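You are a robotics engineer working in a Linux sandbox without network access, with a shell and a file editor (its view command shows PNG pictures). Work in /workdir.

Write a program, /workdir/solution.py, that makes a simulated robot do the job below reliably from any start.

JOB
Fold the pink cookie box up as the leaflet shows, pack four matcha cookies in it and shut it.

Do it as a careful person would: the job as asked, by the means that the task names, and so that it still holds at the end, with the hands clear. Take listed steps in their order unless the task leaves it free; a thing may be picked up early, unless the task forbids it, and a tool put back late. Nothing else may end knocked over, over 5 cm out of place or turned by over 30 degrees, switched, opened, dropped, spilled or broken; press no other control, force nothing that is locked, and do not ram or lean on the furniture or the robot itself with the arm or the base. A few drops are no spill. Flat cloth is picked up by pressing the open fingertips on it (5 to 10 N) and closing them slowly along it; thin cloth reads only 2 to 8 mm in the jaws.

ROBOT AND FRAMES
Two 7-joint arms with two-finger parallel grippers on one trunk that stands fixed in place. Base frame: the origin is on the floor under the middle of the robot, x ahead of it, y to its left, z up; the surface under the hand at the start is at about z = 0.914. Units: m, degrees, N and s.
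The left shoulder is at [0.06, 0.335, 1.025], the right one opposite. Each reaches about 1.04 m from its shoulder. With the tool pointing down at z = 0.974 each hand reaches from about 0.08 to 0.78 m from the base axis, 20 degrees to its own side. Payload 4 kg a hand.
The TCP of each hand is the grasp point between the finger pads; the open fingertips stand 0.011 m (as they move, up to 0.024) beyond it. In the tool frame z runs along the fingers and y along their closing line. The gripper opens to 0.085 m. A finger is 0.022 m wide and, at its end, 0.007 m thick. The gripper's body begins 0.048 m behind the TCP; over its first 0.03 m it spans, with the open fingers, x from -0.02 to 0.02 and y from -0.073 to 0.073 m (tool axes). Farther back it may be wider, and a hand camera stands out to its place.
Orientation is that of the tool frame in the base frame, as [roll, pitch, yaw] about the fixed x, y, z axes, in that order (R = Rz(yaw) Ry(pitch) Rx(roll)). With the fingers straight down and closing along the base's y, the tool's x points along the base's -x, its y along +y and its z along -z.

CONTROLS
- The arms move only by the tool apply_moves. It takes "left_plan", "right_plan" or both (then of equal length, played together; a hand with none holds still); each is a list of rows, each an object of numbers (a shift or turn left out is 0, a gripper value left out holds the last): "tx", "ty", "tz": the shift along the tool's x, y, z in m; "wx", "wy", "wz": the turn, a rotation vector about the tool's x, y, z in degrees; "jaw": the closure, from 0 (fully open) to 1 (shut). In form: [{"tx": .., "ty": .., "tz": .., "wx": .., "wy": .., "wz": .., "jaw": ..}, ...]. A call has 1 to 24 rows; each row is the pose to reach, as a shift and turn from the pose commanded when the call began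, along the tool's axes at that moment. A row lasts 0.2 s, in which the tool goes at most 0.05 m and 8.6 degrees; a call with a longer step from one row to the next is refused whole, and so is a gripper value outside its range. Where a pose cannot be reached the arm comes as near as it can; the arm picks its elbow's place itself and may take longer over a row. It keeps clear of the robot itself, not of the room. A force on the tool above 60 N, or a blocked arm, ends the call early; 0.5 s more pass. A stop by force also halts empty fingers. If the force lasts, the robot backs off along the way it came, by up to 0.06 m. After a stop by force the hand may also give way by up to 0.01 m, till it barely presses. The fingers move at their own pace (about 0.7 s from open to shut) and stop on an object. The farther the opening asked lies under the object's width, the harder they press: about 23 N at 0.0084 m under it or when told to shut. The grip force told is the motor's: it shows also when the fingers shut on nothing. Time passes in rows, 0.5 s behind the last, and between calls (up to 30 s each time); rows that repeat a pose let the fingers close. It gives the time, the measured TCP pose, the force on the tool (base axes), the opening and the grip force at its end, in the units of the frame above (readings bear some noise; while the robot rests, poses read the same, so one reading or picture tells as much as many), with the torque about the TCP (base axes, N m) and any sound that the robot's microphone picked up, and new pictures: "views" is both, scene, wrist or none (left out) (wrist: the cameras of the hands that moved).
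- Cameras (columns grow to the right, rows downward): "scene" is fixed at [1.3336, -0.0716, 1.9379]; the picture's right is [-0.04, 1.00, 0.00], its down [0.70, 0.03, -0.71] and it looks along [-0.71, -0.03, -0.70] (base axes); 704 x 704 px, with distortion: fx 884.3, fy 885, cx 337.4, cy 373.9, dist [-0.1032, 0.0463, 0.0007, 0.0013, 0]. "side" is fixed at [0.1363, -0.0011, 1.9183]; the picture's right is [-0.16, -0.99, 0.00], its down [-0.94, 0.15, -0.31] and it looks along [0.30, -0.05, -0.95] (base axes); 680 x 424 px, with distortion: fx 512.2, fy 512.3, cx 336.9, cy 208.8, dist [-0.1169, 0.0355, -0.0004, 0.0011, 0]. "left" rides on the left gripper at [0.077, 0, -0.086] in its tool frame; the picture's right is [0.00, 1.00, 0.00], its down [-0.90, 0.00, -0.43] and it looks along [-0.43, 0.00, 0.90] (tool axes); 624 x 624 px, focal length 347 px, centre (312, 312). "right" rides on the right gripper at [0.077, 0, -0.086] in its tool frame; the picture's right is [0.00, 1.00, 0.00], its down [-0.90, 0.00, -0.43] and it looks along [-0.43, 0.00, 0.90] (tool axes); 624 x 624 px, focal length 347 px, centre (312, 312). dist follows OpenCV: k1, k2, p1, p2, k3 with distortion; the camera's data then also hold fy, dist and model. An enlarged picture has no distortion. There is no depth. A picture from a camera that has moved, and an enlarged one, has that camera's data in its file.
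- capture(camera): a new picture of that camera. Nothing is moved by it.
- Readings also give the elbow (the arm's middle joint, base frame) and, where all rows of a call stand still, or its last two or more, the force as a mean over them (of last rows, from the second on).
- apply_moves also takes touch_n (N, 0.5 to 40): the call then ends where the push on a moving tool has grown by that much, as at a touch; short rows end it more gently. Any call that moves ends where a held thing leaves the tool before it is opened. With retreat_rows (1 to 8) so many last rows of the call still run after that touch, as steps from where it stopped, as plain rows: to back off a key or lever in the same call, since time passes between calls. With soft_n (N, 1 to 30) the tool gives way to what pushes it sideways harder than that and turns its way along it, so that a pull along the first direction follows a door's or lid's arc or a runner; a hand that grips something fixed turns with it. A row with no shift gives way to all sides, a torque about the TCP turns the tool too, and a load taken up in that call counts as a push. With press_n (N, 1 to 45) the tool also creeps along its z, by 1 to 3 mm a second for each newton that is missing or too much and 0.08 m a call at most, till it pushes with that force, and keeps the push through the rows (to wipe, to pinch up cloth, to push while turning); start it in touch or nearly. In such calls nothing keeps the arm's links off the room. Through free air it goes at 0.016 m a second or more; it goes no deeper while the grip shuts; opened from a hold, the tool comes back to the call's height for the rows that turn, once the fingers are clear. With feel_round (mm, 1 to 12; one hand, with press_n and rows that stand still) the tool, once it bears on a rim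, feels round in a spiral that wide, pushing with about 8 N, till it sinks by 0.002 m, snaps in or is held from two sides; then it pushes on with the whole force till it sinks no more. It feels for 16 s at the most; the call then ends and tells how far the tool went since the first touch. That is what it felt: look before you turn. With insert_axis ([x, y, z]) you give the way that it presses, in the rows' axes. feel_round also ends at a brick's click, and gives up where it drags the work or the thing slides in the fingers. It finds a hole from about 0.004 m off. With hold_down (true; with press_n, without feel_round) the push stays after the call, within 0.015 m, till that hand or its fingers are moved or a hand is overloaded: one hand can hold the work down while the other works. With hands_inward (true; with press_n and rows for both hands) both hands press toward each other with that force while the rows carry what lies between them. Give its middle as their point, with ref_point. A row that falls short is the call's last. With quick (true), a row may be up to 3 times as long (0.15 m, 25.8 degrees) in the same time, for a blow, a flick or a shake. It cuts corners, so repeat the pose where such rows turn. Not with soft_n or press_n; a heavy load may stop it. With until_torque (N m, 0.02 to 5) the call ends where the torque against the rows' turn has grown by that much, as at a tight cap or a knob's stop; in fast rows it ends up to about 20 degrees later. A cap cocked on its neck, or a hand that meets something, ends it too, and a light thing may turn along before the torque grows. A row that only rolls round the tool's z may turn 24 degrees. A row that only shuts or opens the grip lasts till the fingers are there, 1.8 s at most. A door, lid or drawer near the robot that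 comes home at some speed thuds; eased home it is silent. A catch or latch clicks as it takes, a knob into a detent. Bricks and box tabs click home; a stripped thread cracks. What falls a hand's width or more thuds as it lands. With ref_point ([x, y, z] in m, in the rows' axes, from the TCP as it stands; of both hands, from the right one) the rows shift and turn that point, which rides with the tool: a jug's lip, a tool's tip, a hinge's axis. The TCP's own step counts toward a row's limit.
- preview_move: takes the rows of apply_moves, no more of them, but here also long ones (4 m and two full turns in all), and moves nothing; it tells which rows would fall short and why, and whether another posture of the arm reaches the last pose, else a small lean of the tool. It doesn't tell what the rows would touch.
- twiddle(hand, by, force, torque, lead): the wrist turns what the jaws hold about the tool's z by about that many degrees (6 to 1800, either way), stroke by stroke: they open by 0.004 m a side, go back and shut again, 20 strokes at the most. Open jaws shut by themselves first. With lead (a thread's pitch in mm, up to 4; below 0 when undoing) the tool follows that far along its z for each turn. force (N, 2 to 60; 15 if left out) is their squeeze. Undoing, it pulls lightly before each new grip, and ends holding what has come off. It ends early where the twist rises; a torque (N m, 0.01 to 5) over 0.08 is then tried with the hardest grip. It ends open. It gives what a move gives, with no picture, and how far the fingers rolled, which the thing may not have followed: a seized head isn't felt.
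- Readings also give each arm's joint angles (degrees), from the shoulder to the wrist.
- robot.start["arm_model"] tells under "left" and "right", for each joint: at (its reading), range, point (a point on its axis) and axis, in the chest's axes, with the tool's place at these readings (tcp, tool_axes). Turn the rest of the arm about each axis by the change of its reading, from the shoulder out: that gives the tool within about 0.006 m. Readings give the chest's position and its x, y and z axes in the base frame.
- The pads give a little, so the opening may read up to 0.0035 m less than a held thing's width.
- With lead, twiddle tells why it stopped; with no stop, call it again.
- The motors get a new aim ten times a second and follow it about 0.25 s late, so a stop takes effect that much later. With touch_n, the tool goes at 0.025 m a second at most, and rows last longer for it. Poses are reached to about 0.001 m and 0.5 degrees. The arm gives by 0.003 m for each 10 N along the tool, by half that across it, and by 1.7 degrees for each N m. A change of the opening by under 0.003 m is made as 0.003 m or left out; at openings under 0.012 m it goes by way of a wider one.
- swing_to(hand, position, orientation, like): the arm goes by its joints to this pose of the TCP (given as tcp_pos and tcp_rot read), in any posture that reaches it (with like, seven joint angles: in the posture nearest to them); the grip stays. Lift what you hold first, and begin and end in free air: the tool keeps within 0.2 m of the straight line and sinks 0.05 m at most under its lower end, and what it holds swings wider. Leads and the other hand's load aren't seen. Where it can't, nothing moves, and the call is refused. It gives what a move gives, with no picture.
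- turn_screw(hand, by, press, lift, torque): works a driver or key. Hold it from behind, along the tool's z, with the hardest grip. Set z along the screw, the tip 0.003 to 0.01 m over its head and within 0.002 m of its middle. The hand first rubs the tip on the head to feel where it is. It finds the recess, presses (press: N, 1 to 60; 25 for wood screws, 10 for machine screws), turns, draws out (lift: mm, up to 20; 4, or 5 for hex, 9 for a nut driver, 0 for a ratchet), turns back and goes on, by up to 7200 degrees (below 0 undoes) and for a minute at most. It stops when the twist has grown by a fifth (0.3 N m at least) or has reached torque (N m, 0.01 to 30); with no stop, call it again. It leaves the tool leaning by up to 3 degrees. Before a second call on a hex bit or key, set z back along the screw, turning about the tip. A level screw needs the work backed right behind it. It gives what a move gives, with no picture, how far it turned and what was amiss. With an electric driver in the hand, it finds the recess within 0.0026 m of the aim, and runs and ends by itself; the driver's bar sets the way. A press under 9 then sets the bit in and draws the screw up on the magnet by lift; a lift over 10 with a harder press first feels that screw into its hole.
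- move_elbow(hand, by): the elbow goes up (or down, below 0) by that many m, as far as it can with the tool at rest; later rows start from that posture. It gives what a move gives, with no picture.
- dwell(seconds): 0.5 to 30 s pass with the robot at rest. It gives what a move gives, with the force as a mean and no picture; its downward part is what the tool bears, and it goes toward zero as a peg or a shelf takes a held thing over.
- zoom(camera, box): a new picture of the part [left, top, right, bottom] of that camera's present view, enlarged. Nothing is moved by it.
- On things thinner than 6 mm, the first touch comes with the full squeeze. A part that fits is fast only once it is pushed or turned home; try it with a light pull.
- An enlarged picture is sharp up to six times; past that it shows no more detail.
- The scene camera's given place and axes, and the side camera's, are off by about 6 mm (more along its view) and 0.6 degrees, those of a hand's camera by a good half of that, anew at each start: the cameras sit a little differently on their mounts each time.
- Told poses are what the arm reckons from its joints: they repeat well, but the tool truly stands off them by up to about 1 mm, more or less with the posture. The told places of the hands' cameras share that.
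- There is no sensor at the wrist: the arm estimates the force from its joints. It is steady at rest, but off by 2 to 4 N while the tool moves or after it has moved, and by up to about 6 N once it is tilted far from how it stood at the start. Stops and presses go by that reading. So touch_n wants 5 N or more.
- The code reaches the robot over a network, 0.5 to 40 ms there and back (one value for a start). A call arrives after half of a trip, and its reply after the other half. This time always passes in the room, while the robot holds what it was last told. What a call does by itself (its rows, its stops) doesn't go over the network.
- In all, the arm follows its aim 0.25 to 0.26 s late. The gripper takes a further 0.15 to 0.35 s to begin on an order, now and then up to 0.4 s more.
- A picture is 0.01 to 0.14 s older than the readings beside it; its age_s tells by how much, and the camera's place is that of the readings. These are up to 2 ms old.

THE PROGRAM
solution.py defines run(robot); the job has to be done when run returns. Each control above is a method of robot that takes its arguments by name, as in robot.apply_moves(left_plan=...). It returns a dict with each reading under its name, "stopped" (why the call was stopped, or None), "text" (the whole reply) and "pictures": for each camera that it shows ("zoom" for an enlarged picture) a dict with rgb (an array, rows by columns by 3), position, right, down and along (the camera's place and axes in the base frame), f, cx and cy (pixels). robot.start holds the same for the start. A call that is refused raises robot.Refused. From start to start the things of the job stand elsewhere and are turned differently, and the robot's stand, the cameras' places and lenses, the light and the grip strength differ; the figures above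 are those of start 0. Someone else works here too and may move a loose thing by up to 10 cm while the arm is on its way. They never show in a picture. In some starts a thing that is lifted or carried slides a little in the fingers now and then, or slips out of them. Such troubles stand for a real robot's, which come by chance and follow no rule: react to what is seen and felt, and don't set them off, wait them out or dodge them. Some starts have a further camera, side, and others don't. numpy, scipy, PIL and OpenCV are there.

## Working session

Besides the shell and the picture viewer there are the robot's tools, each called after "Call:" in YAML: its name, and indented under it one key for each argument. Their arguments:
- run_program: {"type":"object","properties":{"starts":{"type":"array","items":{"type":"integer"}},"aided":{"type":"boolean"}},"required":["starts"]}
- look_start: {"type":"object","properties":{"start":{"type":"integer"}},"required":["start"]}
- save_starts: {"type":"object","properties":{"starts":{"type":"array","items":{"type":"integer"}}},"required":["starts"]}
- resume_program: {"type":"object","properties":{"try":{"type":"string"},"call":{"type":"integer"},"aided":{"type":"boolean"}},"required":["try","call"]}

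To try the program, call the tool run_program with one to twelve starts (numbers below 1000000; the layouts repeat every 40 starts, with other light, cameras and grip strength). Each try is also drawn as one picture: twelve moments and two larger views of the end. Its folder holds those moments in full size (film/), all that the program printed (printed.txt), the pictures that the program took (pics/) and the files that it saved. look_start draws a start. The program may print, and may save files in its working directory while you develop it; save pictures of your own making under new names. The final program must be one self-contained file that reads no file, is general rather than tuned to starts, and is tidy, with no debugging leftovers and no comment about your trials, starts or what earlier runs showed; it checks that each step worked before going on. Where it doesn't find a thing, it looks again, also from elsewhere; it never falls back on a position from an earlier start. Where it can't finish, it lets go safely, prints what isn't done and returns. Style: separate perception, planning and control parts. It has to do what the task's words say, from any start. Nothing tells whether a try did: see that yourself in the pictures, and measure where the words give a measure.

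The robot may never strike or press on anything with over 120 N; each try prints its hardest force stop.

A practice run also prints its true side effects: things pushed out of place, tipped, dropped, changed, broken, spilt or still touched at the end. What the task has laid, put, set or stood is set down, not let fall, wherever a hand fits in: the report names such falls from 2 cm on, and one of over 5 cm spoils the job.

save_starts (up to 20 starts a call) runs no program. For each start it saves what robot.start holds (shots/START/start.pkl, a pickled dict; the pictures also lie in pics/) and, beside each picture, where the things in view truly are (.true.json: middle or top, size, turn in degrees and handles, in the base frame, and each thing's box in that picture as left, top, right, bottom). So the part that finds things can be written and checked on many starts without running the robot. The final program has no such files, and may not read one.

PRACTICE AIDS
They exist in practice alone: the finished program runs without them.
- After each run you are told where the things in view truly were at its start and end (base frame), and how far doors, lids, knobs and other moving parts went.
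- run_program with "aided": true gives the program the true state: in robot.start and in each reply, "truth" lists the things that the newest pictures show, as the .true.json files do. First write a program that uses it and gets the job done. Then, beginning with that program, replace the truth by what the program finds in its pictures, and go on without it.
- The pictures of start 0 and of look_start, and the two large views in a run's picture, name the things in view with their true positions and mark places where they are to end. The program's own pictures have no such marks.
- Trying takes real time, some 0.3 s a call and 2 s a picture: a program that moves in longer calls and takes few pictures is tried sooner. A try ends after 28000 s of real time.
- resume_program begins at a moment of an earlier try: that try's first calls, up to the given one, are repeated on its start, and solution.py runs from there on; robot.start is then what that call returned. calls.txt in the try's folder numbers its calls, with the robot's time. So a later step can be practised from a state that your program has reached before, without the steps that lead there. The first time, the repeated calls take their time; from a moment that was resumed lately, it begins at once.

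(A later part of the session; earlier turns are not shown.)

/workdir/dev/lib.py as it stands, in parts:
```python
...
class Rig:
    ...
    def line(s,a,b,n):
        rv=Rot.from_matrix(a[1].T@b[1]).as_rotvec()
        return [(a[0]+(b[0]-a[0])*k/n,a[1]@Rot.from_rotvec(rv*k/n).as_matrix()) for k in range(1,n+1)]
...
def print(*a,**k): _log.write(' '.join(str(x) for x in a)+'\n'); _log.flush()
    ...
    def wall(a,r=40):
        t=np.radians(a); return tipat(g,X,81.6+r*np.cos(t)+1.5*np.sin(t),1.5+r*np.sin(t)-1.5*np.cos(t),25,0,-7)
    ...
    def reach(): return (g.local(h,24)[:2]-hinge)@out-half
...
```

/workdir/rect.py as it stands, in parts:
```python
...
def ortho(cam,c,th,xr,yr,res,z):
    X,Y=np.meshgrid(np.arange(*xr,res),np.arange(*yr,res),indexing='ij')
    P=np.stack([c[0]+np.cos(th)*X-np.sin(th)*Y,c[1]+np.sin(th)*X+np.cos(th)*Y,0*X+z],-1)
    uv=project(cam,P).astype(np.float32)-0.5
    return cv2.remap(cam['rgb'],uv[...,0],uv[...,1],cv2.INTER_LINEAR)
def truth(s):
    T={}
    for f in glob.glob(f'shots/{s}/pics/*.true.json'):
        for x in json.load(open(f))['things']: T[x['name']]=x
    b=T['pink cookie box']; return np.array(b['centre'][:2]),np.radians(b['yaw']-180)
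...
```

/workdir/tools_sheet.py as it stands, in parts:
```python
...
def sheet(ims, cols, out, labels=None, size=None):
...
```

View /workdir/v/a.png

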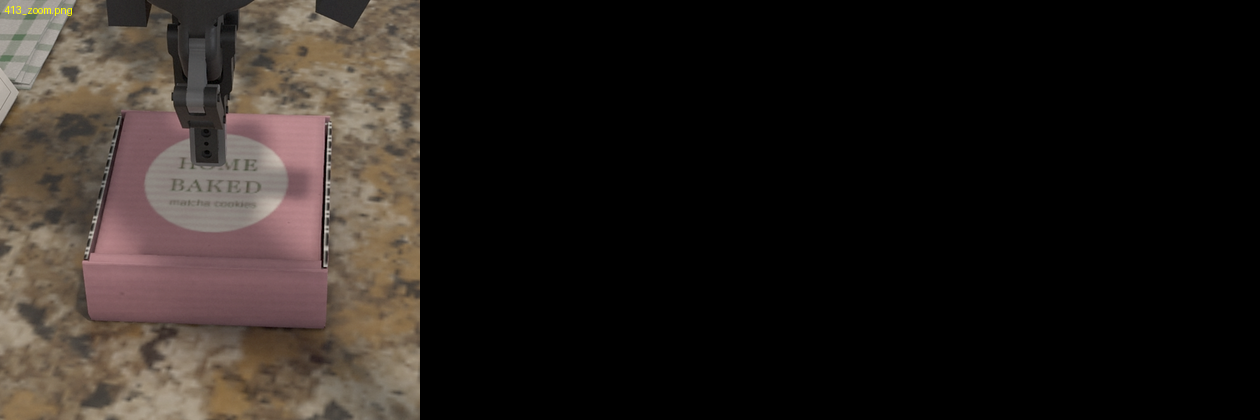

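```bash
cd /workdir; cat geo.py | head -30; python3 - <<'EOF'
import json,glob,pickle,numpy as np
from rect import *
names=set()
for s in range(20):
    T=[]
    for f in glob.glob(f'shots/{s}/pics/*.true.json'): T+=json.load(open(f))['things']
    c,th=truth(s); cs={tuple(t['centre']) for t in T if t['name']=='matcha cookie'}
    names|={t['name'] for t in T if 'pink' not in t['name']}
    R=np.array([[np.cos(th),-np.sin(th)],[np.sin(th),np.cos(th)]])
    d=pickle.load(open(f'shots/{s}/start.pkl','rb'))
    z={t['foot_top_z'][0] for t in T if t['name']=='pink cookie box'}
    oth={t['name']:t.get('centre') for t in T if 'pink cookie box' not in t['name'] and t['name']!='matcha cookie'}
    print(s,c,int(round((np.degrees(th)+180)%360-180)),z,sorted([tuple(((np.array(k[:2])-c)@R*1000).round().astype(int).tolist()) for k in cs],key=lambda a:a[1]),'side' in d['pictures'],{k[:6]:v[:2] for k,v in oth.items()})
print(names, d.keys())
EOF
```

```text
import json, numpy as np, collections, glob
acc=collections.defaultdict(list); other=collections.defaultdict(list)
for s in range(20):
    T={}
    for f in glob.glob(f'shots/{s}/pics/*.true.json'):
        for x in json.load(open(f))['things']:
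            if x['name'].startswith('pink'): T[x['name']]=x
            else: other[x['name']].append((s,x.get('centre'),x.get('size'),x.get('yaw')))
    b=T['pink cookie box']; c=np.array(b['centre'][:2])
    lid=T.get('pink cookie box lid'); iw=T.get('pink cookie box inner wall')
    th=np.radians(b['yaw']-180)
    if lid and iw:
        d=np.array(iw['centre'][:2])-np.array(lid['centre'][:2]); th=np.arctan2(-d[0],d[1])
    R=np.array([[np.cos(th),np.sin(th)],[-np.sin(th),np.cos(th)]])
    for n,x in T.items():
        for k in ('centre','pivot','top'):
            if k in x: acc[n,k].append(R@(np.array(x[k][:2])-c))
        if 'handles' in x: acc[n,'h'].append(R@(np.array(x['handles'][0][:2])-c))
for k in sorted(acc): print(k,len(acc[k]),np.round(np.mean(acc[k],0)*1000,1))
for k in other: print(k,len(other[k]),other[k][0])
0 [ 0.445 -0.122] 27 {0.914} [(268, 126), (179, 147), (31, 237), (149, 298)] True {}
1 [ 0.653 -0.16 ] -20 {0.914} [(-234, 220), (-168, 250), (-80, 253), (-72, 342)] True {}
2 [ 0.612 -0.11 ] -11 {0.914} [(-137, 207), (78, 252), (-74, 260), (-5, 320)] True {}
3 [ 0.488 -0.047] 7 {0.914} [(114, 207), (35, 216), (170, 290), (26, 312)] True {}
4 [ 0.518 -0.11 ] -14 {0.914} [(-15, 241), (-176, 246), (-101, 261), (61, 298)] True {}
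5 [ 0.512 -0.203] -8 {0.914} [(114, 210), (-127, 233), (25, 281), (-62, 296)] True {'white ': [0.752, 0.436]}
6 [ 0.48  -0.193] -30 {0.914} [(-194, 210), (-131, 255), (-49, 277), (-31, 382)] True {}
7 [ 0.417 -0.109] 18 {0.914} [(139, 189), (264, 227), (75, 268), (151, 348)] True {'white ': [0.702, 0.536]}
8 [ 0.527 -0.097] 7 {0.914} [(153, 188), (-16, 274), (86, 303), (-19, 365)] True {}
9 [ 0.465 -0.21 ] -10 {0.914} [(-199, 212), (-29, 230), (-110, 237), (53, 268)] True {}
10 [ 0.591 -0.133] -32 {0.914} [(-166, 160), (-222, 214), (-84, 233), (14, 282)] True {}
11 [ 0.479 -0.003] -11 {0.914} [(-145, 203), (3, 230), (-111, 302), (27, 315)] True {}
12 [ 0.483 -0.129] 0 {0.914} [(-176, 248), (-9, 252), (-100, 257), (90, 262)] True {}
13 [ 0.503 -0.089] -2 {0.914} [(-20, 250), (151, 267), (59, 311), (-101, 318)] True {}
14 [ 0.635 -0.144] 6 {0.914} [(-152, 201), (93, 207), (14, 216), (-67, 241)] True {}
15 [ 0.606 -0.231] -18 {0.914} [(-163, 211), (-59, 247), (26, 259), (-121, 315)] True {}
16 [ 0.53  -0.106] -20 {0.914} [(-139, 186), (-7, 286), (-92, 291), (53, 366)] True {}
17 [ 0.535 -0.112] -4 {0.914} [(-192, 132), (-155, 233), (37, 266), (-68, 286)] True {'white ': [0.719, 0.449]}
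18 [ 0.496 -0.177] -15 {0.914} [(-144, 164), (-127, 262), (-61, 349), (19, 351)] True {}
19 [ 0.535 -0.197] -16 {0.914} [(-183, 148), (-117, 220), (45, 260), (-39, 263)] True {'white ': [0.769, 0.349]}
{'matcha cookie', 'white rose'} dict_keys(['stopped', 'text', 'time_s', 'left_tcp_pos', 'left_tcp_rot', 'left_force', 'left_ft_torque', 'left_opening', 'left_grip_force', 'left_joint angles', 'left_elbow', 'right_tcp_pos', 'right_tcp_rot', 'right_force', 'right_ft_torque', 'right_opening', 'right_grip_force', 'right_joint angles', 'right_elbow', 'chest position', 'chest axes', 'pictures', 'arm_model'])
```

```bash
cd /workdir; cat > dev/top.py <<'EOF'
import sys; sys.path.insert(0,'.')
from rect import *; from tools_sheet import *
ims=[]
for s in range(20):
    d=pickle.load(open(f'shots/{s}/start.pkl','rb')); c,th=truth(s)
    im=ortho(d['pictures']['side'],(0,0),0,(.15,1.0),(-.85,.5),.004,.917)[::-1,::-1].copy()
    im=(255*(im/255)**.7).astype(np.uint8)
    for x in np.arange(.2,1,.1): cv2.line(im,(0,int((1-x)/.004)),(6,int((1-x)/.004)),(255,255,0),1)
    for y in np.arange(-.8,.5,.1): cv2.line(im,(int((.5-y)/.004),205),(int((.5-y)/.004),212),(255,255,0) if abs(y)>.01 else (255,0,0),1)
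    ims.append(Image.fromarray(im))
sheet(ims,4,'v/a.png',list(range(20)))
EOF
python3 dev/top.py; cat tools_sheet.py; python3 - <<'EOF'
import pickle
d=pickle.load(open('/workdir/shots/3/start.pkl','rb'))
print({k:v for k,v in d['pictures']['left'].items() if k!='rgb'}); print(d['arm_model']['right'])
for s in range(0,20,3):
    d=pickle.load(open(f'/workdir/shots/{s}/start.pkl','rb')); print(d['left_tcp_pos'],d['right_tcp_pos'],d['chest position'],d['pictures']['left']['f'],d['pictures']['right']['f'],d['left_joint angles'],d['right_joint angles'])
EOF
```

```text
import sys, pickle, numpy as np
from PIL import Image, ImageDraw
def sheet(ims, cols, out, labels=None, size=None):
    if size: ims=[i.resize((size,int(i.height*size/i.width)),Image.LANCZOS) for i in ims]
    w=max(i.width for i in ims); h=max(i.height for i in ims)
    rows=(len(ims)+cols-1)//cols
    S=Image.new('RGB',(w*cols,h*rows))
    for k,i in enumerate(ims):
        S.paste(i,((k%cols)*w,(k//cols)*h))
        if labels: ImageDraw.Draw(S).text(((k%cols)*w+4,(k//cols)*h+4),str(labels[k]),fill=(255,255,0))
    S.save(out)
{'position': array([0.314 , 0.2414, 1.247 ]), 'right': array([2.0e-04, 1.0e+00, 2.8e-03]), 'down': array([ 0.9019, -0.0013,  0.4321]), 'along': array([ 0.4321,  0.0025, -0.9018]), 'f': 347.1, 'cx': 312.0, 'cy': 312.0, 'age_s': 0.13}
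{'at': [38.32, 13.1, -2.22, 68.02, 0.43, 99.01, 139.66], 'range': [[-175.0, 175.0], [-126.0, 126.0], [-175.0, 175.0], [2.0, 145.0], [-175.0, 175.0], [-117.0, 117.0], [-175.0, 175.0]], 'point': [[0.06, -0.33, -0.1284], [0.0633, -0.3342, 0.0], [0.1047, -0.3097, 0.2049], [0.138, -0.2752, 0.4099], [0.2906, -0.1369, 0.4422], [0.3702, -0.069, 0.4585], [0.3697, -0.0689, 0.2911]], 'axis': [[0.0, 0.0, 1.0], [-0.6201, 0.7846, 0.0], [-0.1778, -0.1405, -0.974], [-0.6492, 0.7606, 0.0088], [-0.7524, -0.6403, -0.1546], [-0.6483, 0.7614, 0.0014], [0.0025, 0.0003, 1.0]], 'slides': [False, False, False, False, False, False, False], 'tcp': [0.3693, -0.0689, 0.149], 'tool_axes': [[-1.0, -0.0012, 0.0025], [-0.0012, 1.0, -0.0003], [-0.0025, -0.0003, -1.0]]}
[0.4078, 0.2134, 1.1505] [0.4152, -0.1981, 1.156] [-0.0002, -0.0001, 1.0247] 347.1 347.1 [4.2, 7.9, -17.0, 79.1, 2.3, 93.2, 159.0] [-14.3, 13.2, -45.9, 75.3, 9.5, 95.3, 150.1]
[0.3908, 0.2425, 1.161] [0.3693, -0.069, 1.1736] [0.0001, -0.0001, 1.0248] 347.1 347.1 [-32.2, 8.3, -55.3, 80.1, 7.0, 95.0, 157.8] [38.3, 13.1, -2.2, 68.0, 0.4, 99.0, 139.7]
[0.3567, 0.1206, 1.1634] [0.3493, -0.1394, 1.2148] [-0.0001, 0.0001, 1.0249] 347.1 347.1 [36.7, 6.8, 2.0, 77.7, -0.2, 95.5, 145.2] [30.9, 6.0, -2.6, 69.1, 0.3, 105.0, 146.5]
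[0.3681, 0.0775, 1.1471] [0.3675, -0.276, 1.2057] [0.0, 0.0002, 1.0249] 347.1 347.1 [36.5, 11.7, -3.4, 74.8, 0.7, 93.5, 140.2] [103.9, -10.8, 79.2, 78.1, 11.0, 103.7, 157.7]
[0.3127, 0.2092, 1.2431] [0.4303, -0.1624, 1.1255] [-0.0001, 0.0, 1.0249] 347.1 347.1 [93.4, -7.3, 57.8, 73.4, 6.5, 110.4, 146.5] [-4.3, 16.6, -40.1, 76.3, 10.6, 90.8, 145.5]
[0.3622, 0.1047, 1.1657] [0.3086, -0.2148, 1.2254] [-0.0001, -0.0, 1.0249] 347.1 347.1 [33.2, 8.9, -4.1, 74.8, 0.6, 96.2, 142.8] [81.9, -7.8, 47.7, 78.2, 6.0, 107.1, 147.3]
[0.3539, 0.1275, 1.2125] [0.4005, -0.2253, 1.1528] [0.0001, -0.0001, 1.0248] 347.1 347.1 [26.8, 7.5, -9.2, 67.9, 1.2, 104.7, 144.4] [-34.6, 14.6, -67.9, 79.3, 13.5, 94.9, 148.5]
```

View /workdir/v/a.png

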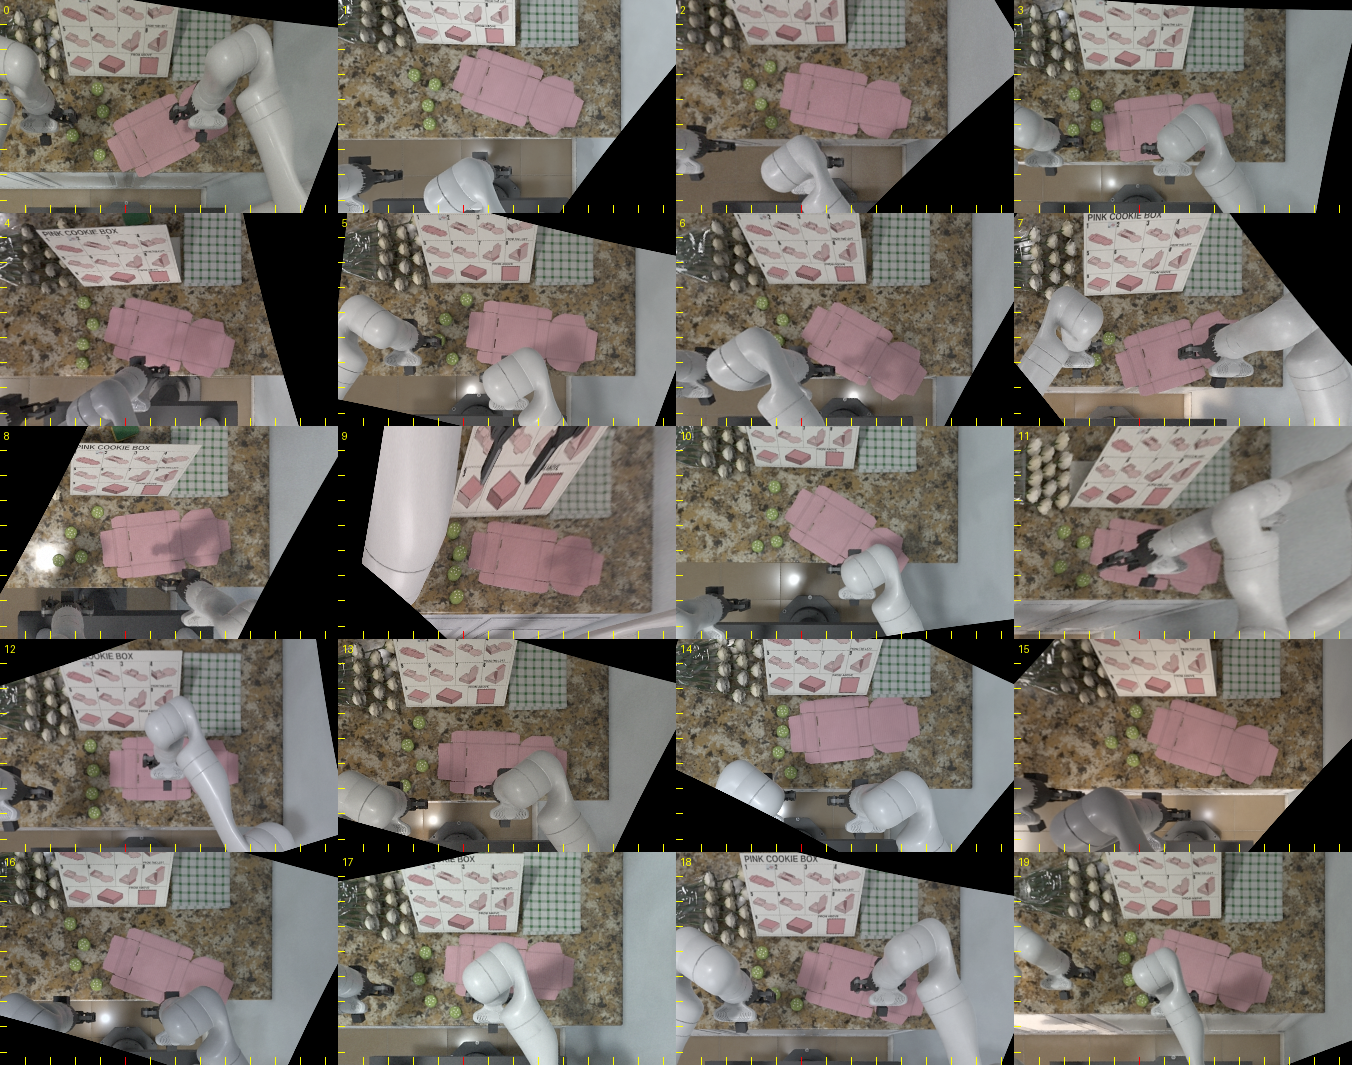

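```bash
cd /workdir; mkdir -p src; cat > src/a_model.py <<'EOF'
"""Fold the pink cookie box, pack four matcha cookies in it and shut it.

Lengths are in mm and angles in degrees. The box frame lies on the counter under the middle
of the box's base, with Y toward the front wall (the lid is at -Y) and Z up. The "near" panels
are at -X, the "far" ones at +X.

Parts: geometry and models, perception, planning, control, and the job that joins them.
"""
import re
from dataclasses import dataclass, field, replace
from typing import NamedTuple, Optional

import cv2
import numpy as np
from scipy.spatial.transform import Rotation

LEFT, RIGHT = "left", "right"
COUNTER_Z = 914.0


class JobError(Exception):
    """A step can't be done."""


# ======================================================================================
# Geometry and models
# ======================================================================================

def sin(angle):
    return np.sin(np.radians(angle))


def cos(angle):
    return np.cos(np.radians(angle))


def turn(vector):
    """Rotation matrix of a rotation vector."""
    return cv2.Rodrigues(np.radians(np.asarray(vector, float)))[0]


def turn_vector(rotation):
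    return Rotation.from_matrix(rotation).as_rotvec(degrees=True)


def frame(rotation=np.eye(3), origin=(0, 0, 0)):
    result = np.eye(4)
    result[:3, :3], result[:3, 3] = rotation, origin
    return result


def shift(x=0.0, y=0.0, z=0.0):
    return frame(origin=(x, y, z))


def turn_about(point, vector):
    rotation = turn(vector)
    return frame(rotation, np.asarray(point) - rotation @ point)


def inverse(pose):
    return frame(pose[:3, :3].T, -pose[:3, :3].T @ pose[:3, 3])


def apply(pose, points):
    return np.asarray(points, float) @ pose[:3, :3].T + pose[:3, 3]


def block(xs, ys, zs):
    """The corners of an axis-parallel block."""
    return np.array([(x, y, z) for x in xs for y in ys for z in zs], float)


# ---- The box -------------------------------------------------------------------------

CARD = 3.0                  # thickness; the creases hinge at half of it
HALF_X, HALF_Y = 76.5, 81.6
WALL, LID, FLAP, WING = 50.0, 153.0, 38.5, 42.3
EAR_Y, WING_X = 78.3, 71.7
WALL_TOP, INNER_WALL = 6.6, 47.3
LID_Y = HALF_Y + WALL
FLAP_Y = LID_Y + LID
COOKIE_RADIUS, COOKIE_HEIGHT = 25.0, 18.0


class Panel(NamedTuple):
    parent: Optional[str]
    hinge: tuple            # a point of its crease on the flat blank
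    outward: tuple          # the way it extends from there
    outline: list           # its corners on the flat blank, from one end of the crease to the other
    free_end: bool = True   # False where the outline's middle edge is another panel's crease

    @property
    def axis(self):
        """The axis that folds the panel up and inward."""
        return np.array([self.outward[1], -self.outward[0], 0.0])


def _panels():
    def strip(parent, y0, y1, half):
        corners = [(-half, y0), (-half, y1), (half, y1), (half, y0)]
        return Panel(parent, (0, y0), (0, np.sign(y0)), corners, free_end=False)

    def mirrored(half):
        return [(-x, y) for x, y in half] + half[::-1]

    top_y = LID_Y + WALL_TOP
    end_y = top_y + INNER_WALL
    panels = {
        "base": Panel(None, (0, 0), (0, 1), mirrored([(HALF_X, -HALF_Y), (HALF_X, HALF_Y)])),
        "front wall": strip("base", HALF_Y, LID_Y, HALF_X),
        "wall top": strip("front wall", LID_Y, top_y, 72.5),
        "inner wall": Panel("wall top", (0, top_y), (0, 1), mirrored(
            [(70.5, top_y), (70.5, end_y), (58, end_y), (58, 189), (25, 189), (25, end_y)])),
        "back wall": strip("base", -HALF_Y, -LID_Y, HALF_X),
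        "lid": strip("back wall", -LID_Y, -FLAP_Y, 72.5),
        "flap": Panel("lid", (0, -FLAP_Y), (0, -1), mirrored([(67, -FLAP_Y), (58, -FLAP_Y - FLAP)])),
    }
    ear = [(79.5, EAR_Y), (79.5, 136.5), (115, 136.5), (124.5, 118), (124.5, EAR_Y)]
    wing = [(WING_X, -140), (100, -155), (114, -185), (114, -262), (WING_X, -278)]
    side = [(HALF_X, -EAR_Y), (HALF_X + WALL, -EAR_Y), (HALF_X + WALL, EAR_Y), (HALF_X, EAR_Y)]
    for name, sx in (("near", -1), ("far", 1)):
        panels[f"{name} side"] = Panel("base", (sx * HALF_X, 0), (sx, 0), [(sx * x, y) for x, y in side])
        panels[f"{name} wing"] = Panel("lid", (sx * WING_X, 0), (sx, 0), [(sx * x, y) for x, y in wing])
        for end, sy in (("front", 1), ("back", -1)):
            panels[f"{name} {end} ear"] = Panel(f"{name} side", (0, sy * EAR_Y), (0, sy),
                                                [(sx * x, sy * y) for x, y in ear])
    return panels


PANELS = _panels()          # parents come before their children


@dataclass(frozen=True)
class Box:
    """Where the box lies and how far each crease is folded."""
    x: float
    y: float
    yaw: float
    folds: dict = field(default_factory=dict)
    tipped: bool = False    # the lid is held flat, so that the back crease lifts the tray

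    def __getitem__(self, panel):
        return self.folds.get(panel, 0.0)

    def folded(self, folds):
        return replace(self, folds={**self.folds, **folds})

    def moved(self, dx, dy, dyaw):
        return replace(self, x=self.x + dx, y=self.y + dy, yaw=self.yaw + dyaw)

    @property
    def frame(self):
        return frame(turn((0, 0, self.yaw)), (self.x, self.y, COUNTER_Z))

    def panel_frames(self):
        """For each panel, the motion from its place on the flat blank to its place in the box frame."""
        def crease(name):
            panel = PANELS[name]
            return turn_about((*panel.hinge, CARD / 2), panel.axis * self[name])

        frames = {"base": inverse(crease("back wall")) if self.tipped else np.eye(4)}
        for name, panel in PANELS.items():
            if panel.parent:
                frames[name] = frames[panel.parent] @ crease(name)
        return frames

    def panel_corners(self):
        """The corners of each panel in the base frame."""
        return {name: apply(self.frame @ pose, [(x, y, CARD / 2) for x, y in PANELS[name].outline])
                for name, pose in self.panel_frames().items()}


# ---- The robot -----------------------------------------------------------------------

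MAX_OPENING = 85.0
PAD_WIDTH, PAD_THICKNESS = 22.0, 7.0
FINGERS_DOWN = np.diag([-1.0, 1.0, -1.0])


def finger_length(opening):
    """How far the fingertips stand beyond the TCP; they swing on links as the jaws close."""
    return np.sqrt(57.5 ** 2 - (opening / 2 - 5.7) ** 2) - 33.0


def hand_blocks(opening):
    """Convex parts that enclose a gripper, in its tool frame; the camera is the last."""
    tip, half = finger_length(opening), opening / 2
    parts = []
    for side in (-1, 1):
        knuckle = block((-14, 14), (side * half, side * (half + 31)), (tip - 51,))
        parts.append(np.vstack([block((-11, 11), (side * half, side * (half + PAD_THICKNESS)), (tip,)), knuckle]))
        parts.append(np.vstack([block((-20, 20), (side * half, side * (half + 31)), (tip - 42, tip - 51)),
                                block((-20, 20), (side * 8, side * 62), (-65, -90))]))
    return parts + [block((-38, 38), (-43, 43), (-48, -150)), block((0, 95), (-25, 25), (-86, -150))]


class ArmModel:
    """Kinematics of one arm, from the model that the robot gives of itself."""

    def __init__(self, start, hand):
        model = start["arm_model"][hand]
        chest = frame(np.array(start["chest axes"]).T, np.array(start["chest position"]) * 1000)
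        self.reference = np.array(model["at"])
        self.limits = np.array(model["range"])
        self.points = apply(chest, np.array(model["point"]) * 1000)
        axes = np.array(model["axis"]) @ chest[:3, :3].T
        self.axes = axes / np.linalg.norm(axes, axis=1, keepdims=True)
        axes = Rotation.from_matrix(np.array(model["tool_axes"]).T).as_matrix()
        self.tool = chest @ frame(axes, np.array(model["tcp"]) * 1000)

    def forward(self, angles):
        """The tool's pose, and each joint's place and axis."""
        motion, points, axes = np.eye(4), [], []
        for point, axis, change in zip(self.points, self.axes, angles - self.reference):
            points.append(apply(motion, point))
            axes.append(motion[:3, :3] @ axis)
            motion = motion @ turn_about(point, axis * change)
        return motion @ self.tool, np.array(points), np.array(axes)

    def posture(self, pose, swivel):
        """Elbow-up joint angles for a pose with the third joint at `swivel`, or None if out of reach."""
        toward = pose[:2, 3] - self.points[0, :2]
        heading = np.degrees(np.arctan2(toward[1], toward[0])) * self.axes[0, 2]
        angles = np.array([heading, 25.0, swivel, 80.0, 0.0, 75.0, 0.0])
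        tool, _, axes = self.forward(angles)
        across = tool[:3, :3].T @ pose[:3, 0]
        angles[6] = np.degrees(np.arctan2(across[1], across[0])) * np.sign(axes[6] @ tool[:3, 2])
        free = [0, 1, 3, 4, 5, 6]
        for _ in range(40):
            tool, points, axes = self.forward(angles)
            error = np.r_[pose[:3, 3] - tool[:3, 3], turn_vector(pose[:3, :3] @ tool[:3, :3].T)]
            if np.abs(error).max() < 0.05:
                angles = (angles + 180) % 360 - 180
                inside = np.all((angles > self.limits[:, 0] + 3) & (angles < self.limits[:, 1] - 3))
                return angles if inside else None
            jacobian = np.vstack([np.radians(np.cross(axes, tool[:3, 3] - points)).T, axes.T])
            change = np.linalg.lstsq(jacobian[:, free], error, rcond=1e-4)[0]
            angles[free] += change * min(1.0, 15 / np.abs(change).max())
        return None

EOF
python3 - <<'EOF'
import pickle,numpy as np
exec(open('/workdir/src/a_model.py').read())
d=pickle.load(open('/workdir/shots/3/start.pkl','rb'))
print(d['chest axes'], d['arm_model']['left']['axis'][0], d['arm_model']['left']['range'],[round(finger_length(o),1) for o in (0,35,49,70,85)])
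for h in (LEFT,RIGHT):
    m=ArmModel(d,h); T=m.forward(np.array(d[h+'_joint angles']))[0]; print(T[:3,3],d[h+'_tcp_pos'],d[h+'_joint angles'],m.posture(T,0),m.posture(T,-10))
EOF
```

```text
[[1.0, -0.0002, 0.0], [0.0002, 1.0, 0.0], [0.0, 0.0, 1.0]] [0.0, 0.0, -1.0] [[-175.0, 175.0], [-126.0, 126.0], [-175.0, 175.0], [2.0, 145.0], [-175.0, 175.0], [-117.0, 117.0], [-175.0, 175.0]] [np.float64(24.2), np.float64(23.3), np.float64(21.3), np.float64(16.5), np.float64(11.2)]
[ 391.0651807   242.36247302 1161.17486209] [0.3908, 0.2425, 1.161] [-32.2, 8.3, -55.3, 80.1, 7.0, 95.0, 157.8] [1.47080854e+01 3.84642508e+00 0.00000000e+00 8.14054260e+01
 1.40414129e-01 9.46149811e+01 1.65293609e+02] [  5.65266069   4.18756482 -10.          81.11598337   0.87131006
  94.62806838 164.43588317]
[ 369.56922441  -69.06008451 1173.90655838] [0.3693, -0.069, 1.1736] [38.3, 13.1, -2.2, 68.0, 0.4, 99.0, 139.7] [ 3.98801943e+01  1.30285832e+01  0.00000000e+00  6.80671095e+01
 -1.03734648e-01  9.89962249e+01  1.40184588e+02] [ 32.7460786   13.45939158 -10.          67.78952469   2.23732692
  99.02868625 137.95099725]
```

```bash
cd /workdir; sed -i 's/\*\* 2) - 33.0/** 2) - 33.4/' src/a_model.py; cat > src/c_plan.py <<'EOF'

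# ======================================================================================
# Planning: hand poses and paths in the box frame, and where to put the box
# ======================================================================================

class Way(NamedTuple):
    pose: np.ndarray
    opening: float


def hand_pose(tip, yaw, lean=(0, 0), opening=0.0, contact=(0, 0)):
    """The tool pose that puts a point at the fingertips on `tip`.

    At yaw 0 the jaws close along Y and the camera is at -X. `lean` tilts the wrist toward X
    and Y. `contact` is the point's place in X and Y beside the middle of the fingertips.
    """
    tilt = turn((-lean[1], lean[0], 0))
    rotation = tilt @ turn((0, 0, yaw)) @ FINGERS_DOWN
    return frame(rotation, tip - tilt @ (*contact, 0) - rotation[:, 2] * finger_length(opening))


def backed_off(pose, distance):
    return pose @ shift(z=-distance)


def steps(start, end, size):
    return np.linspace(start, end, int(np.ceil(abs(end - start) / size)) + 1)


class EdgeStroke(NamedTuple):
    """The side of the shut fingers picks a flat panel up by its edge and pushes it over."""
    panel: str
    length: float
    along: float            # the place along the crease where it is picked up
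    drift: float            # how far the fingers wander along the crease, away from the other hand
    yaw: float

    @property
    def outward(self):
        return np.array([*PANELS[self.panel].outward, 0.0])

    def _hinge(self, wander=0.0):
        return np.array([*PANELS[self.panel].hinge, 0.0]) + np.abs(PANELS[self.panel].axis) * (self.along + wander)

    def beside(self, reach, height, wander=0.0):
        """The fingers' side `reach` outside the crease, their tips at `height`."""
        return hand_pose(self._hinge(wander) + self.outward * (reach + PAD_WIDTH / 2) + (0, 0, height), self.yaw)

    def reach_of(self, tip):
        return (tip - self._hinge()) @ self.outward - PAD_WIDTH / 2

    def pushing(self, angle, overlap=11.0):
        wander = self.drift * np.clip((angle - 50) / 50, 0, 1)
        bite = np.interp(angle, (15, 30, 60), (3, 6, 2)) - CARD / 2 * sin(angle)
        if angle < 90:      # the edge bears on the fingers' side; later their tips bear on the face
            return self.beside(self.length * cos(angle) - bite, max(0.0, self.length * sin(angle) - overlap), wander)
        radius = self.length - overlap
        return self.beside(radius * cos(angle) - bite, radius * sin(angle) + CARD / 2 * (1 - cos(angle)), wander)


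EDGE_STROKES = {stroke.panel: stroke for stroke in (
    EdgeStroke("near side", WALL, -10, -35, -180), EdgeStroke("far side", WALL, -20, -25, -180),
    EdgeStroke("flap", FLAP, 0, 0, -270),
    EdgeStroke("near wing", WING, -243, 0, -180), EdgeStroke("far wing", WING, -243, 0, -180))}


def ear_pose(box, ear, angle, yaw, lean, gap=0.0):
    """The shut fingers against the outside of an ear that stands at `angle`."""
    side = PANELS[ear].parent
    sx, sy = PANELS[side].outward[0], PANELS[ear].outward[1]
    pose = box.folded({ear: angle}).panel_frames()[ear]
    up, normal = pose[:3, 0] * sx, pose[:3, 2]
    spot = apply(pose, (sx * HALF_X, sy * (EAR_Y + 42), CARD / 2))
    tip = spot + up * (22 - spot[2] + max(0.0, 0.7 * (spot[2] - CARD / 2))) / up[2]
    finger = block((-PAD_WIDTH / 2, PAD_WIDTH / 2), (-PAD_THICKNESS, PAD_THICKNESS), (0, -28))
    depth = (finger @ hand_pose(tip, yaw, lean)[:3, :3].T @ normal).max() + CARD / 2 + gap
    level = normal * (1, 1, 0)
    return hand_pose(tip - level * depth / (level @ normal), yaw, lean)


def pinch_pose(box, y, height, yaw, lean=0.0):
    """The fingers astride the near side."""
    x = -HALF_X - (height + 12) * cos(box["near side"])
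    return hand_pose((x, y, height), yaw, (0, lean))


def tipping(pose, crease_y, angle):
    """The pose of a hand that has tipped the tray over its front or back crease."""
    tip_over = turn_about((0, crease_y, CARD / 2), (-np.sign(crease_y) * angle, 0, 0))
    return shift(z=-min(1.0, angle / 10)) @ tip_over @ pose


def astride(inner, outer, lean_x=0.0, opening=None):
    """Jaws that close along Y, with a fingertip on each of two points (y, z)."""
    span = np.subtract(outer, inner)
    opening = opening or np.hypot(*span)
    lean = max(0.0, np.degrees(np.arctan2(-span[1], span[0])))
    pose = hand_pose((0, *inner), 0, (0, lean), opening, (0, -opening / 2))
    return Way(turn_about((0, *inner), (0, lean_x, 0)) @ pose, opening)


def wall_lift(angle, opening):
    """The back of the inner finger under the front wall and the panels that it carries."""
    radial, normal = np.array([cos(angle), sin(angle)]), np.array([sin(angle), -cos(angle)])
    if angle < 70:
        spot = 107 * radial - 18 * np.array([sin(20), cos(20)])
    else:
        spot = 90 * radial
    y, z = spot + CARD / 2 * normal + (HALF_Y, CARD / 2)
    return hand_pose((0, y, z), 0, (0, 20), opening, (0, -opening / 2 - PAD_THICKNESS))


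def wall_roll(angle):
    """The inner finger rolls the inner wall by `angle` from upright; the outer one backs the front wall."""
    top = min(96.0, max(angle / 2, angle - 14))
    crease = np.array([HALF_Y - WALL_TOP * sin(top), WALL + CARD / 2 + WALL_TOP * cos(top)])
    if angle > 156:         # the tabs drag on the base and lift the crease
        crease = np.array([75.3, CARD - 52 * cos(angle)])
    radius = np.interp(angle, (100, 150), (33, 40))
    spot = crease + radius * np.array([-sin(angle), cos(angle)]) + CARD / 2 * np.array([cos(angle), sin(angle)])
    if angle < 100:
        return Way(hand_pose((0, *spot), 0, (0, 20), 55, (0, -55 / 2 - PAD_THICKNESS)), 55)
    return astride(spot, (HALF_Y + CARD / 2 + (angle < 175), min(33.0, spot[1])))


def lid_point(back, lid, radius, outside=CARD / 2):
    """(y, z) of a point on the lid's outside, `radius` from its crease."""
    slope = back + lid
    return (np.array([-HALF_Y, CARD / 2]) + WALL * np.array([-cos(back), sin(back)])
            + radius * np.array([-cos(slope), sin(slope)]) - outside * np.array([sin(slope), cos(slope)]))


def lid_push(back, lid, gap=0.0):
    """The shut fingers behind the lid's end, which they raise and then push over."""
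    if back + lid < 75:
        y, z = lid_point(back, lid, LID) - (0, 16)
    else:
        y, z = lid_point(back, lid, LID - 16)
    return hand_pose((0, y - gap, z), -90, (0, -10), contact=(0, PAD_WIDTH / 2))


STOP_OPENING = 70.0


def wall_stop(end, gap=0.0):
    """The open fingers just outside the front (+1) or back (-1) wall, so that the box can't slide."""
    lean = 40 if end > 0 else 25
    spot = (0, end * (HALF_Y + CARD / 2 + 0.5 + gap), 32)
    return hand_pose(spot, end * 90, (0, end * lean), STOP_OPENING, (0, -end * PAD_WIDTH / 2))


def lid_tuck(lid, flap, radius=20.0, opening=None):
    """One fingertip on the lid and the other on the flap, `radius` under their crease."""
    slope = 90 - lid - flap
    on_flap = (lid_point(90, lid, LID, 0) + radius * np.array([cos(slope), sin(slope)])
               + CARD / 2 * np.array([-sin(slope), cos(slope)]))
    return astride(lid_point(90, lid, LID - 25), on_flap, opening=opening)


class Slot(NamedTuple):
    """A cookie's place. The jaws close along the diagonal, and the wrist leans away from the walls."""
    x: float
    y: float
    yaw: float
    lean: float             # toward the camera


SLOTS = (Slot(28, -28, 135, -11), Slot(-28, -28, 225, 11), Slot(28, 28, 45, 11), Slot(-28, 28, 135, 11))
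COOKIE_OPENING, COOKIE_GRIP, COOKIE_RELEASE = 66.0, 46.5, 56.0


def cookie_pose(foot, yaw, lean):
    """The fingers round the upper part of a cookie whose underside is centred on `foot`."""
    tip = np.add(foot, (0, 0, 7.5))
    return hand_pose(tip, yaw, (-lean * cos(yaw), -lean * sin(yaw)), 2 * COOKIE_RADIUS)


def distance_to_box(box, points):
    """How far points on the counter lie outside the box as it is seen from above."""
    hulls = [cv2.convexHull(corners[:, :2].astype(np.float32)) for corners in box.panel_corners().values()]
    return np.array([min(-cv2.pointPolygonTest(hull, (float(x), float(y)), True) for hull in hulls)
                     for x, y in np.reshape(points, (-1, 2))])


def choose_grasp(arm, cookie, lean, others, box, counter):
    """The reachable grasp on a cookie that leaves the most room round the hand."""
    def room(pose):
        parts = [apply(pose, part) for part in hand_blocks(COOKIE_OPENING)]
        tips, knuckles = np.vstack([part[:4] for part in parts[0:4:2]]), np.vstack(parts[0:4:2])
        whole = np.vstack(parts)
        gaps = [distance_to_box(box, knuckles[:, :2]).min(), counter.room_behind(whole).min()]
        gaps += [np.linalg.norm(tips[:, :2] - other, axis=1).min() - COOKIE_RADIUS for other in others]
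        return min(15.0, *gaps)

    options = []
    for yaw in range(-30, 300, 15):
        pose = cookie_pose(cookie, yaw, lean)
        angles = arm.posture(shift(z=70) @ pose, 0)
        if angles is not None and abs(angles[6]) < 160:
            options.append((room(pose) + min(angles[3], 50) / 10 - abs(yaw - 90) / 200, yaw))
    if not options:
        raise JobError("a cookie lies out of reach")
    return cookie_pose(cookie, max(options)[1], lean)


def between(box, goal, share):
    return box.moved(share * (goal.x - box.x), share * (goal.y - box.y), share * (goal.yaw - box.yaw))


def plan_slide(box, goal, cookies, least_y, margin):
    """Places that take the box as near to `goal` as it gets without pushing a cookie.

    Only the goal's y is given up, down to `least_y`. Where no way is free, the freest is taken.
    """
    best = None
    for y in steps(goal.y, min(goal.y, least_y), 10):
        end = replace(goal, y=y)
        for route in ([end], [replace(box, y=min(y, box.y)), end]):
            passed = [between(a, b, share) for a, b in zip([box] + route, route) for share in (0.25, 0.5, 0.75, 1)]
            gaps = [distance_to_box(place, cookies).min(initial=np.inf) - COOKIE_RADIUS for place in passed]
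            room = min(min(gaps), gaps[-1] - margin)
            if room >= 0:
                return route
            if best is None or room > best[0] + 2:
                best = room, route
    return best[1]


def work_place(box, counter, y):
    """A place at this y where the box lies on the counter and both hands reach all round it."""
    x = np.clip(545, counter.edge + 95, counter.edge + 150)
    return replace(box, x=x, y=y, yaw=0.0)

EOF
cat > src/d_control.py <<'EOF'

# ======================================================================================
# Control
# ======================================================================================

FAST, STEADY, SLOW, CREEP = 40.0, 12.0, 6.0, 3.0      # mm a row
MAX_ROWS, MAX_TURN = 24, 8.0
SWIVEL = {LEFT: -10.0, RIGHT: 10.0}                    # both elbows keep toward the robot's left
YAW_MIDDLE = {LEFT: 135.0, RIGHT: -160.0}              # of the range of each wrist


def split_rotation(hand, rotation):
    """A tool's rotation as a tilt (a rotation vector) and a yaw within the wrist's range."""
    axis = np.cross((0, 0, -1), rotation[:, 2])
    tilt = axis / (np.linalg.norm(axis) + 1e-12) * np.degrees(np.arccos(np.clip(-rotation[2, 2], -1, 1)))
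    level = turn(-tilt) @ rotation @ FINGERS_DOWN
    yaw = np.degrees(np.arctan2(level[1, 0], level[0, 0]))
    return np.array([*tilt, (yaw - YAW_MIDDLE[hand] + 180) % 360 - 180 + YAW_MIDDLE[hand]])


def rows_between(hand, start, end, step):
    """Poses from after `start` up to `end`, each within a row's reach of the last."""
    a, b = (np.r_[pose[:3, 3], split_rotation(hand, pose[:3, :3])] for pose in (start, end))
    angle = np.linalg.norm(b[3:6] - a[3:6]) + abs(b[6] - a[6])
    count = max(1, int(np.ceil(max(np.linalg.norm(b[:3] - a[:3]) / step, angle / MAX_TURN))))
    return [frame(turn(v[3:6]) @ turn((0, 0, v[6])) @ FINGERS_DOWN, v[:3]) for v in np.linspace(a, b, count + 1)[1:]]


class Arms:
    """Moves the hands, one at a time, through poses in the base frame."""

    def __init__(self, robot):
        self.robot = robot
        self.reading = robot.start
        self.models = {hand: ArmModel(robot.start, hand) for hand in (LEFT, RIGHT)}
        self.aim = {hand: self.pose(hand) for hand in (LEFT, RIGHT)}
        self.heard = ""

    # ---- Readings

    def pose(self, hand):
        rotation = Rotation.from_euler("xyz", self.reading[f"{hand}_tcp_rot"], degrees=True)
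        return frame(rotation.as_matrix(), np.array(self.reading[f"{hand}_tcp_pos"]) * 1000)

    def opening(self, hand):
        return float(np.clip(self.reading[f"{hand}_opening"] * 1000, 0, MAX_OPENING))

    def tip(self, hand):
        return apply(self.pose(hand), (0, 0, finger_length(self.opening(hand))))

    def force(self, hand):
        return np.array(self.reading[f"{hand}_force"])

    def angles(self, hand):
        return np.array(self.reading[f"{hand}_joint angles"])

    def outline(self):
        """Convex parts that enclose both arms and hands."""
        parts = []
        for hand, model in self.models.items():
            parts += [apply(self.pose(hand), part) for part in hand_blocks(self.opening(hand))]
            joints = model.forward(self.angles(hand))[1][[1, 3, 5, 6]]
            girth = block((-50, 50), (-50, 50), (-50, 50))
            parts += [np.vstack([a + girth, b + girth]) for a, b in zip(joints[:2], joints[1:3])]
            parts.append(apply(self.pose(hand), block((-47, 47), (-47, 47), (-150, -330))))
        return parts

    def picture(self, camera):
        return self.robot.capture(camera=camera)["pictures"][camera]

    # ---- Moves

    def _note(self, reply):
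        self.reading = reply
        self.heard += reply.get("heard") or ""

    def resync(self, hand):
        """Take the measured pose for the commanded one; true when nothing pushes on the hand."""
        self.aim[hand] = self.pose(hand)

    def _play(self, hand, poses, opening, options):
        rows = []
        for pose in poses:
            change = inverse(self.aim[hand]) @ pose
            values = np.r_[change[:3, 3] / 1000, turn_vector(change[:3, :3])]
            rows.append(dict(zip(("tx", "ty", "tz", "wx", "wy", "wz"), values.tolist())))
            if opening is not None:
                rows[-1]["jaw"] = float(np.clip(1 - opening / MAX_OPENING, 0, 1))
        self._note(self.robot.apply_moves(**{f"{hand}_plan": rows}, **options))
        self.aim[hand] = poses[-1]

    def follow(self, hand, path, step=FAST, opening=None, pause=0, carrying=False, touch=None):
        """Go through the poses. Returns False if a touch, or the loss of what is carried, ended it."""
        rows = []
        for start, end in zip([self.aim[hand]] + path, path):
            rows += rows_between(hand, start, end, step)
        rows += rows[-1:] * pause
        setbacks = 0
        while rows:
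            self._play(hand, rows[:MAX_ROWS], opening, {"touch_n": touch} if touch else {})
            stopped = self.reading["stopped"] or ""
            short = re.search(r"out of reach[^:]*: row (\d+)", self.reading["text"])
            if not stopped and not short:
                rows = rows[MAX_ROWS:]
                continue
            self.resync(hand)
            let_go = "left the tool" in stopped
            if stopped and (carrying if let_go else touch):
                return False
            setbacks += 1
            if stopped and not let_go or setbacks > 4:
                raise JobError(f"the {hand} hand can't go on ({stopped or 'out of reach'})")
            # Card that slid off a fingertip, or a corner cut short, is no reason to stop.
            row = short or re.search(r"row (\d+)", stopped)
            rest = rows[min(int(row.group(1)) if row else 0, len(rows) - 1):]
            if np.linalg.norm(rest[0][:3, 3] - self.aim[hand][:3, 3]) < 3 and len(rest) == 1 and short:
                break
            rows = rows_between(hand, self.aim[hand], rest[0], step) + rest[1:]
        return True

    def grip(self, hand, opening):
        self.follow(hand, [self.aim[hand]], opening=opening, pause=4)

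    def wait(self, seconds):
        self._note(self.robot.dwell(seconds=seconds))

    def press(self, hand, direction, force, path, hold_down=False):
        """Keep pushing along `direction` while going through the poses, one a row."""
        axis = self.aim[hand][:3, :3].T @ direction
        options = {"press_n": force, "insert_axis": axis.tolist()}
        self._play(hand, path, None, {**options, "hold_down": True} if hold_down else options)
        self.resync(hand)

    def set_elbow(self, hand, swivel):
        """Bring the elbow round, in free air, if it has wandered."""
        if abs(self.angles(hand)[2] - swivel) < 10:
            return
        angles = self.models[hand].posture(self.pose(hand), swivel)
        if angles is None:
            return
        try:
            self._note(self.robot.swing_to(hand=hand, position=list(self.reading[f"{hand}_tcp_pos"]),
                                           orientation=list(self.reading[f"{hand}_tcp_rot"]), like=angles.tolist()))
        except self.robot.Refused:
            return
        self.resync(hand)

    def travel(self, hand, goal, height, opening=None, swivel=None):
        """Go up till the TCP is at `height`, across, and down to a pose in free air."""
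        start = self.aim[hand]
        over = [shift(z=max(0.0, height - pose[2, 3])) @ pose for pose in (start, goal)]
        if over[0][2, 3] > start[2, 3] + 1:
            self.follow(hand, over[:1])
        self.follow(hand, over[1:], opening=opening)
        self.resync(hand)
        self.set_elbow(hand, SWIVEL[hand] if swivel is None else swivel)
        self.follow(hand, [goal], pause=1)
        self.resync(hand)

EOF
```

```text
(no output)
```

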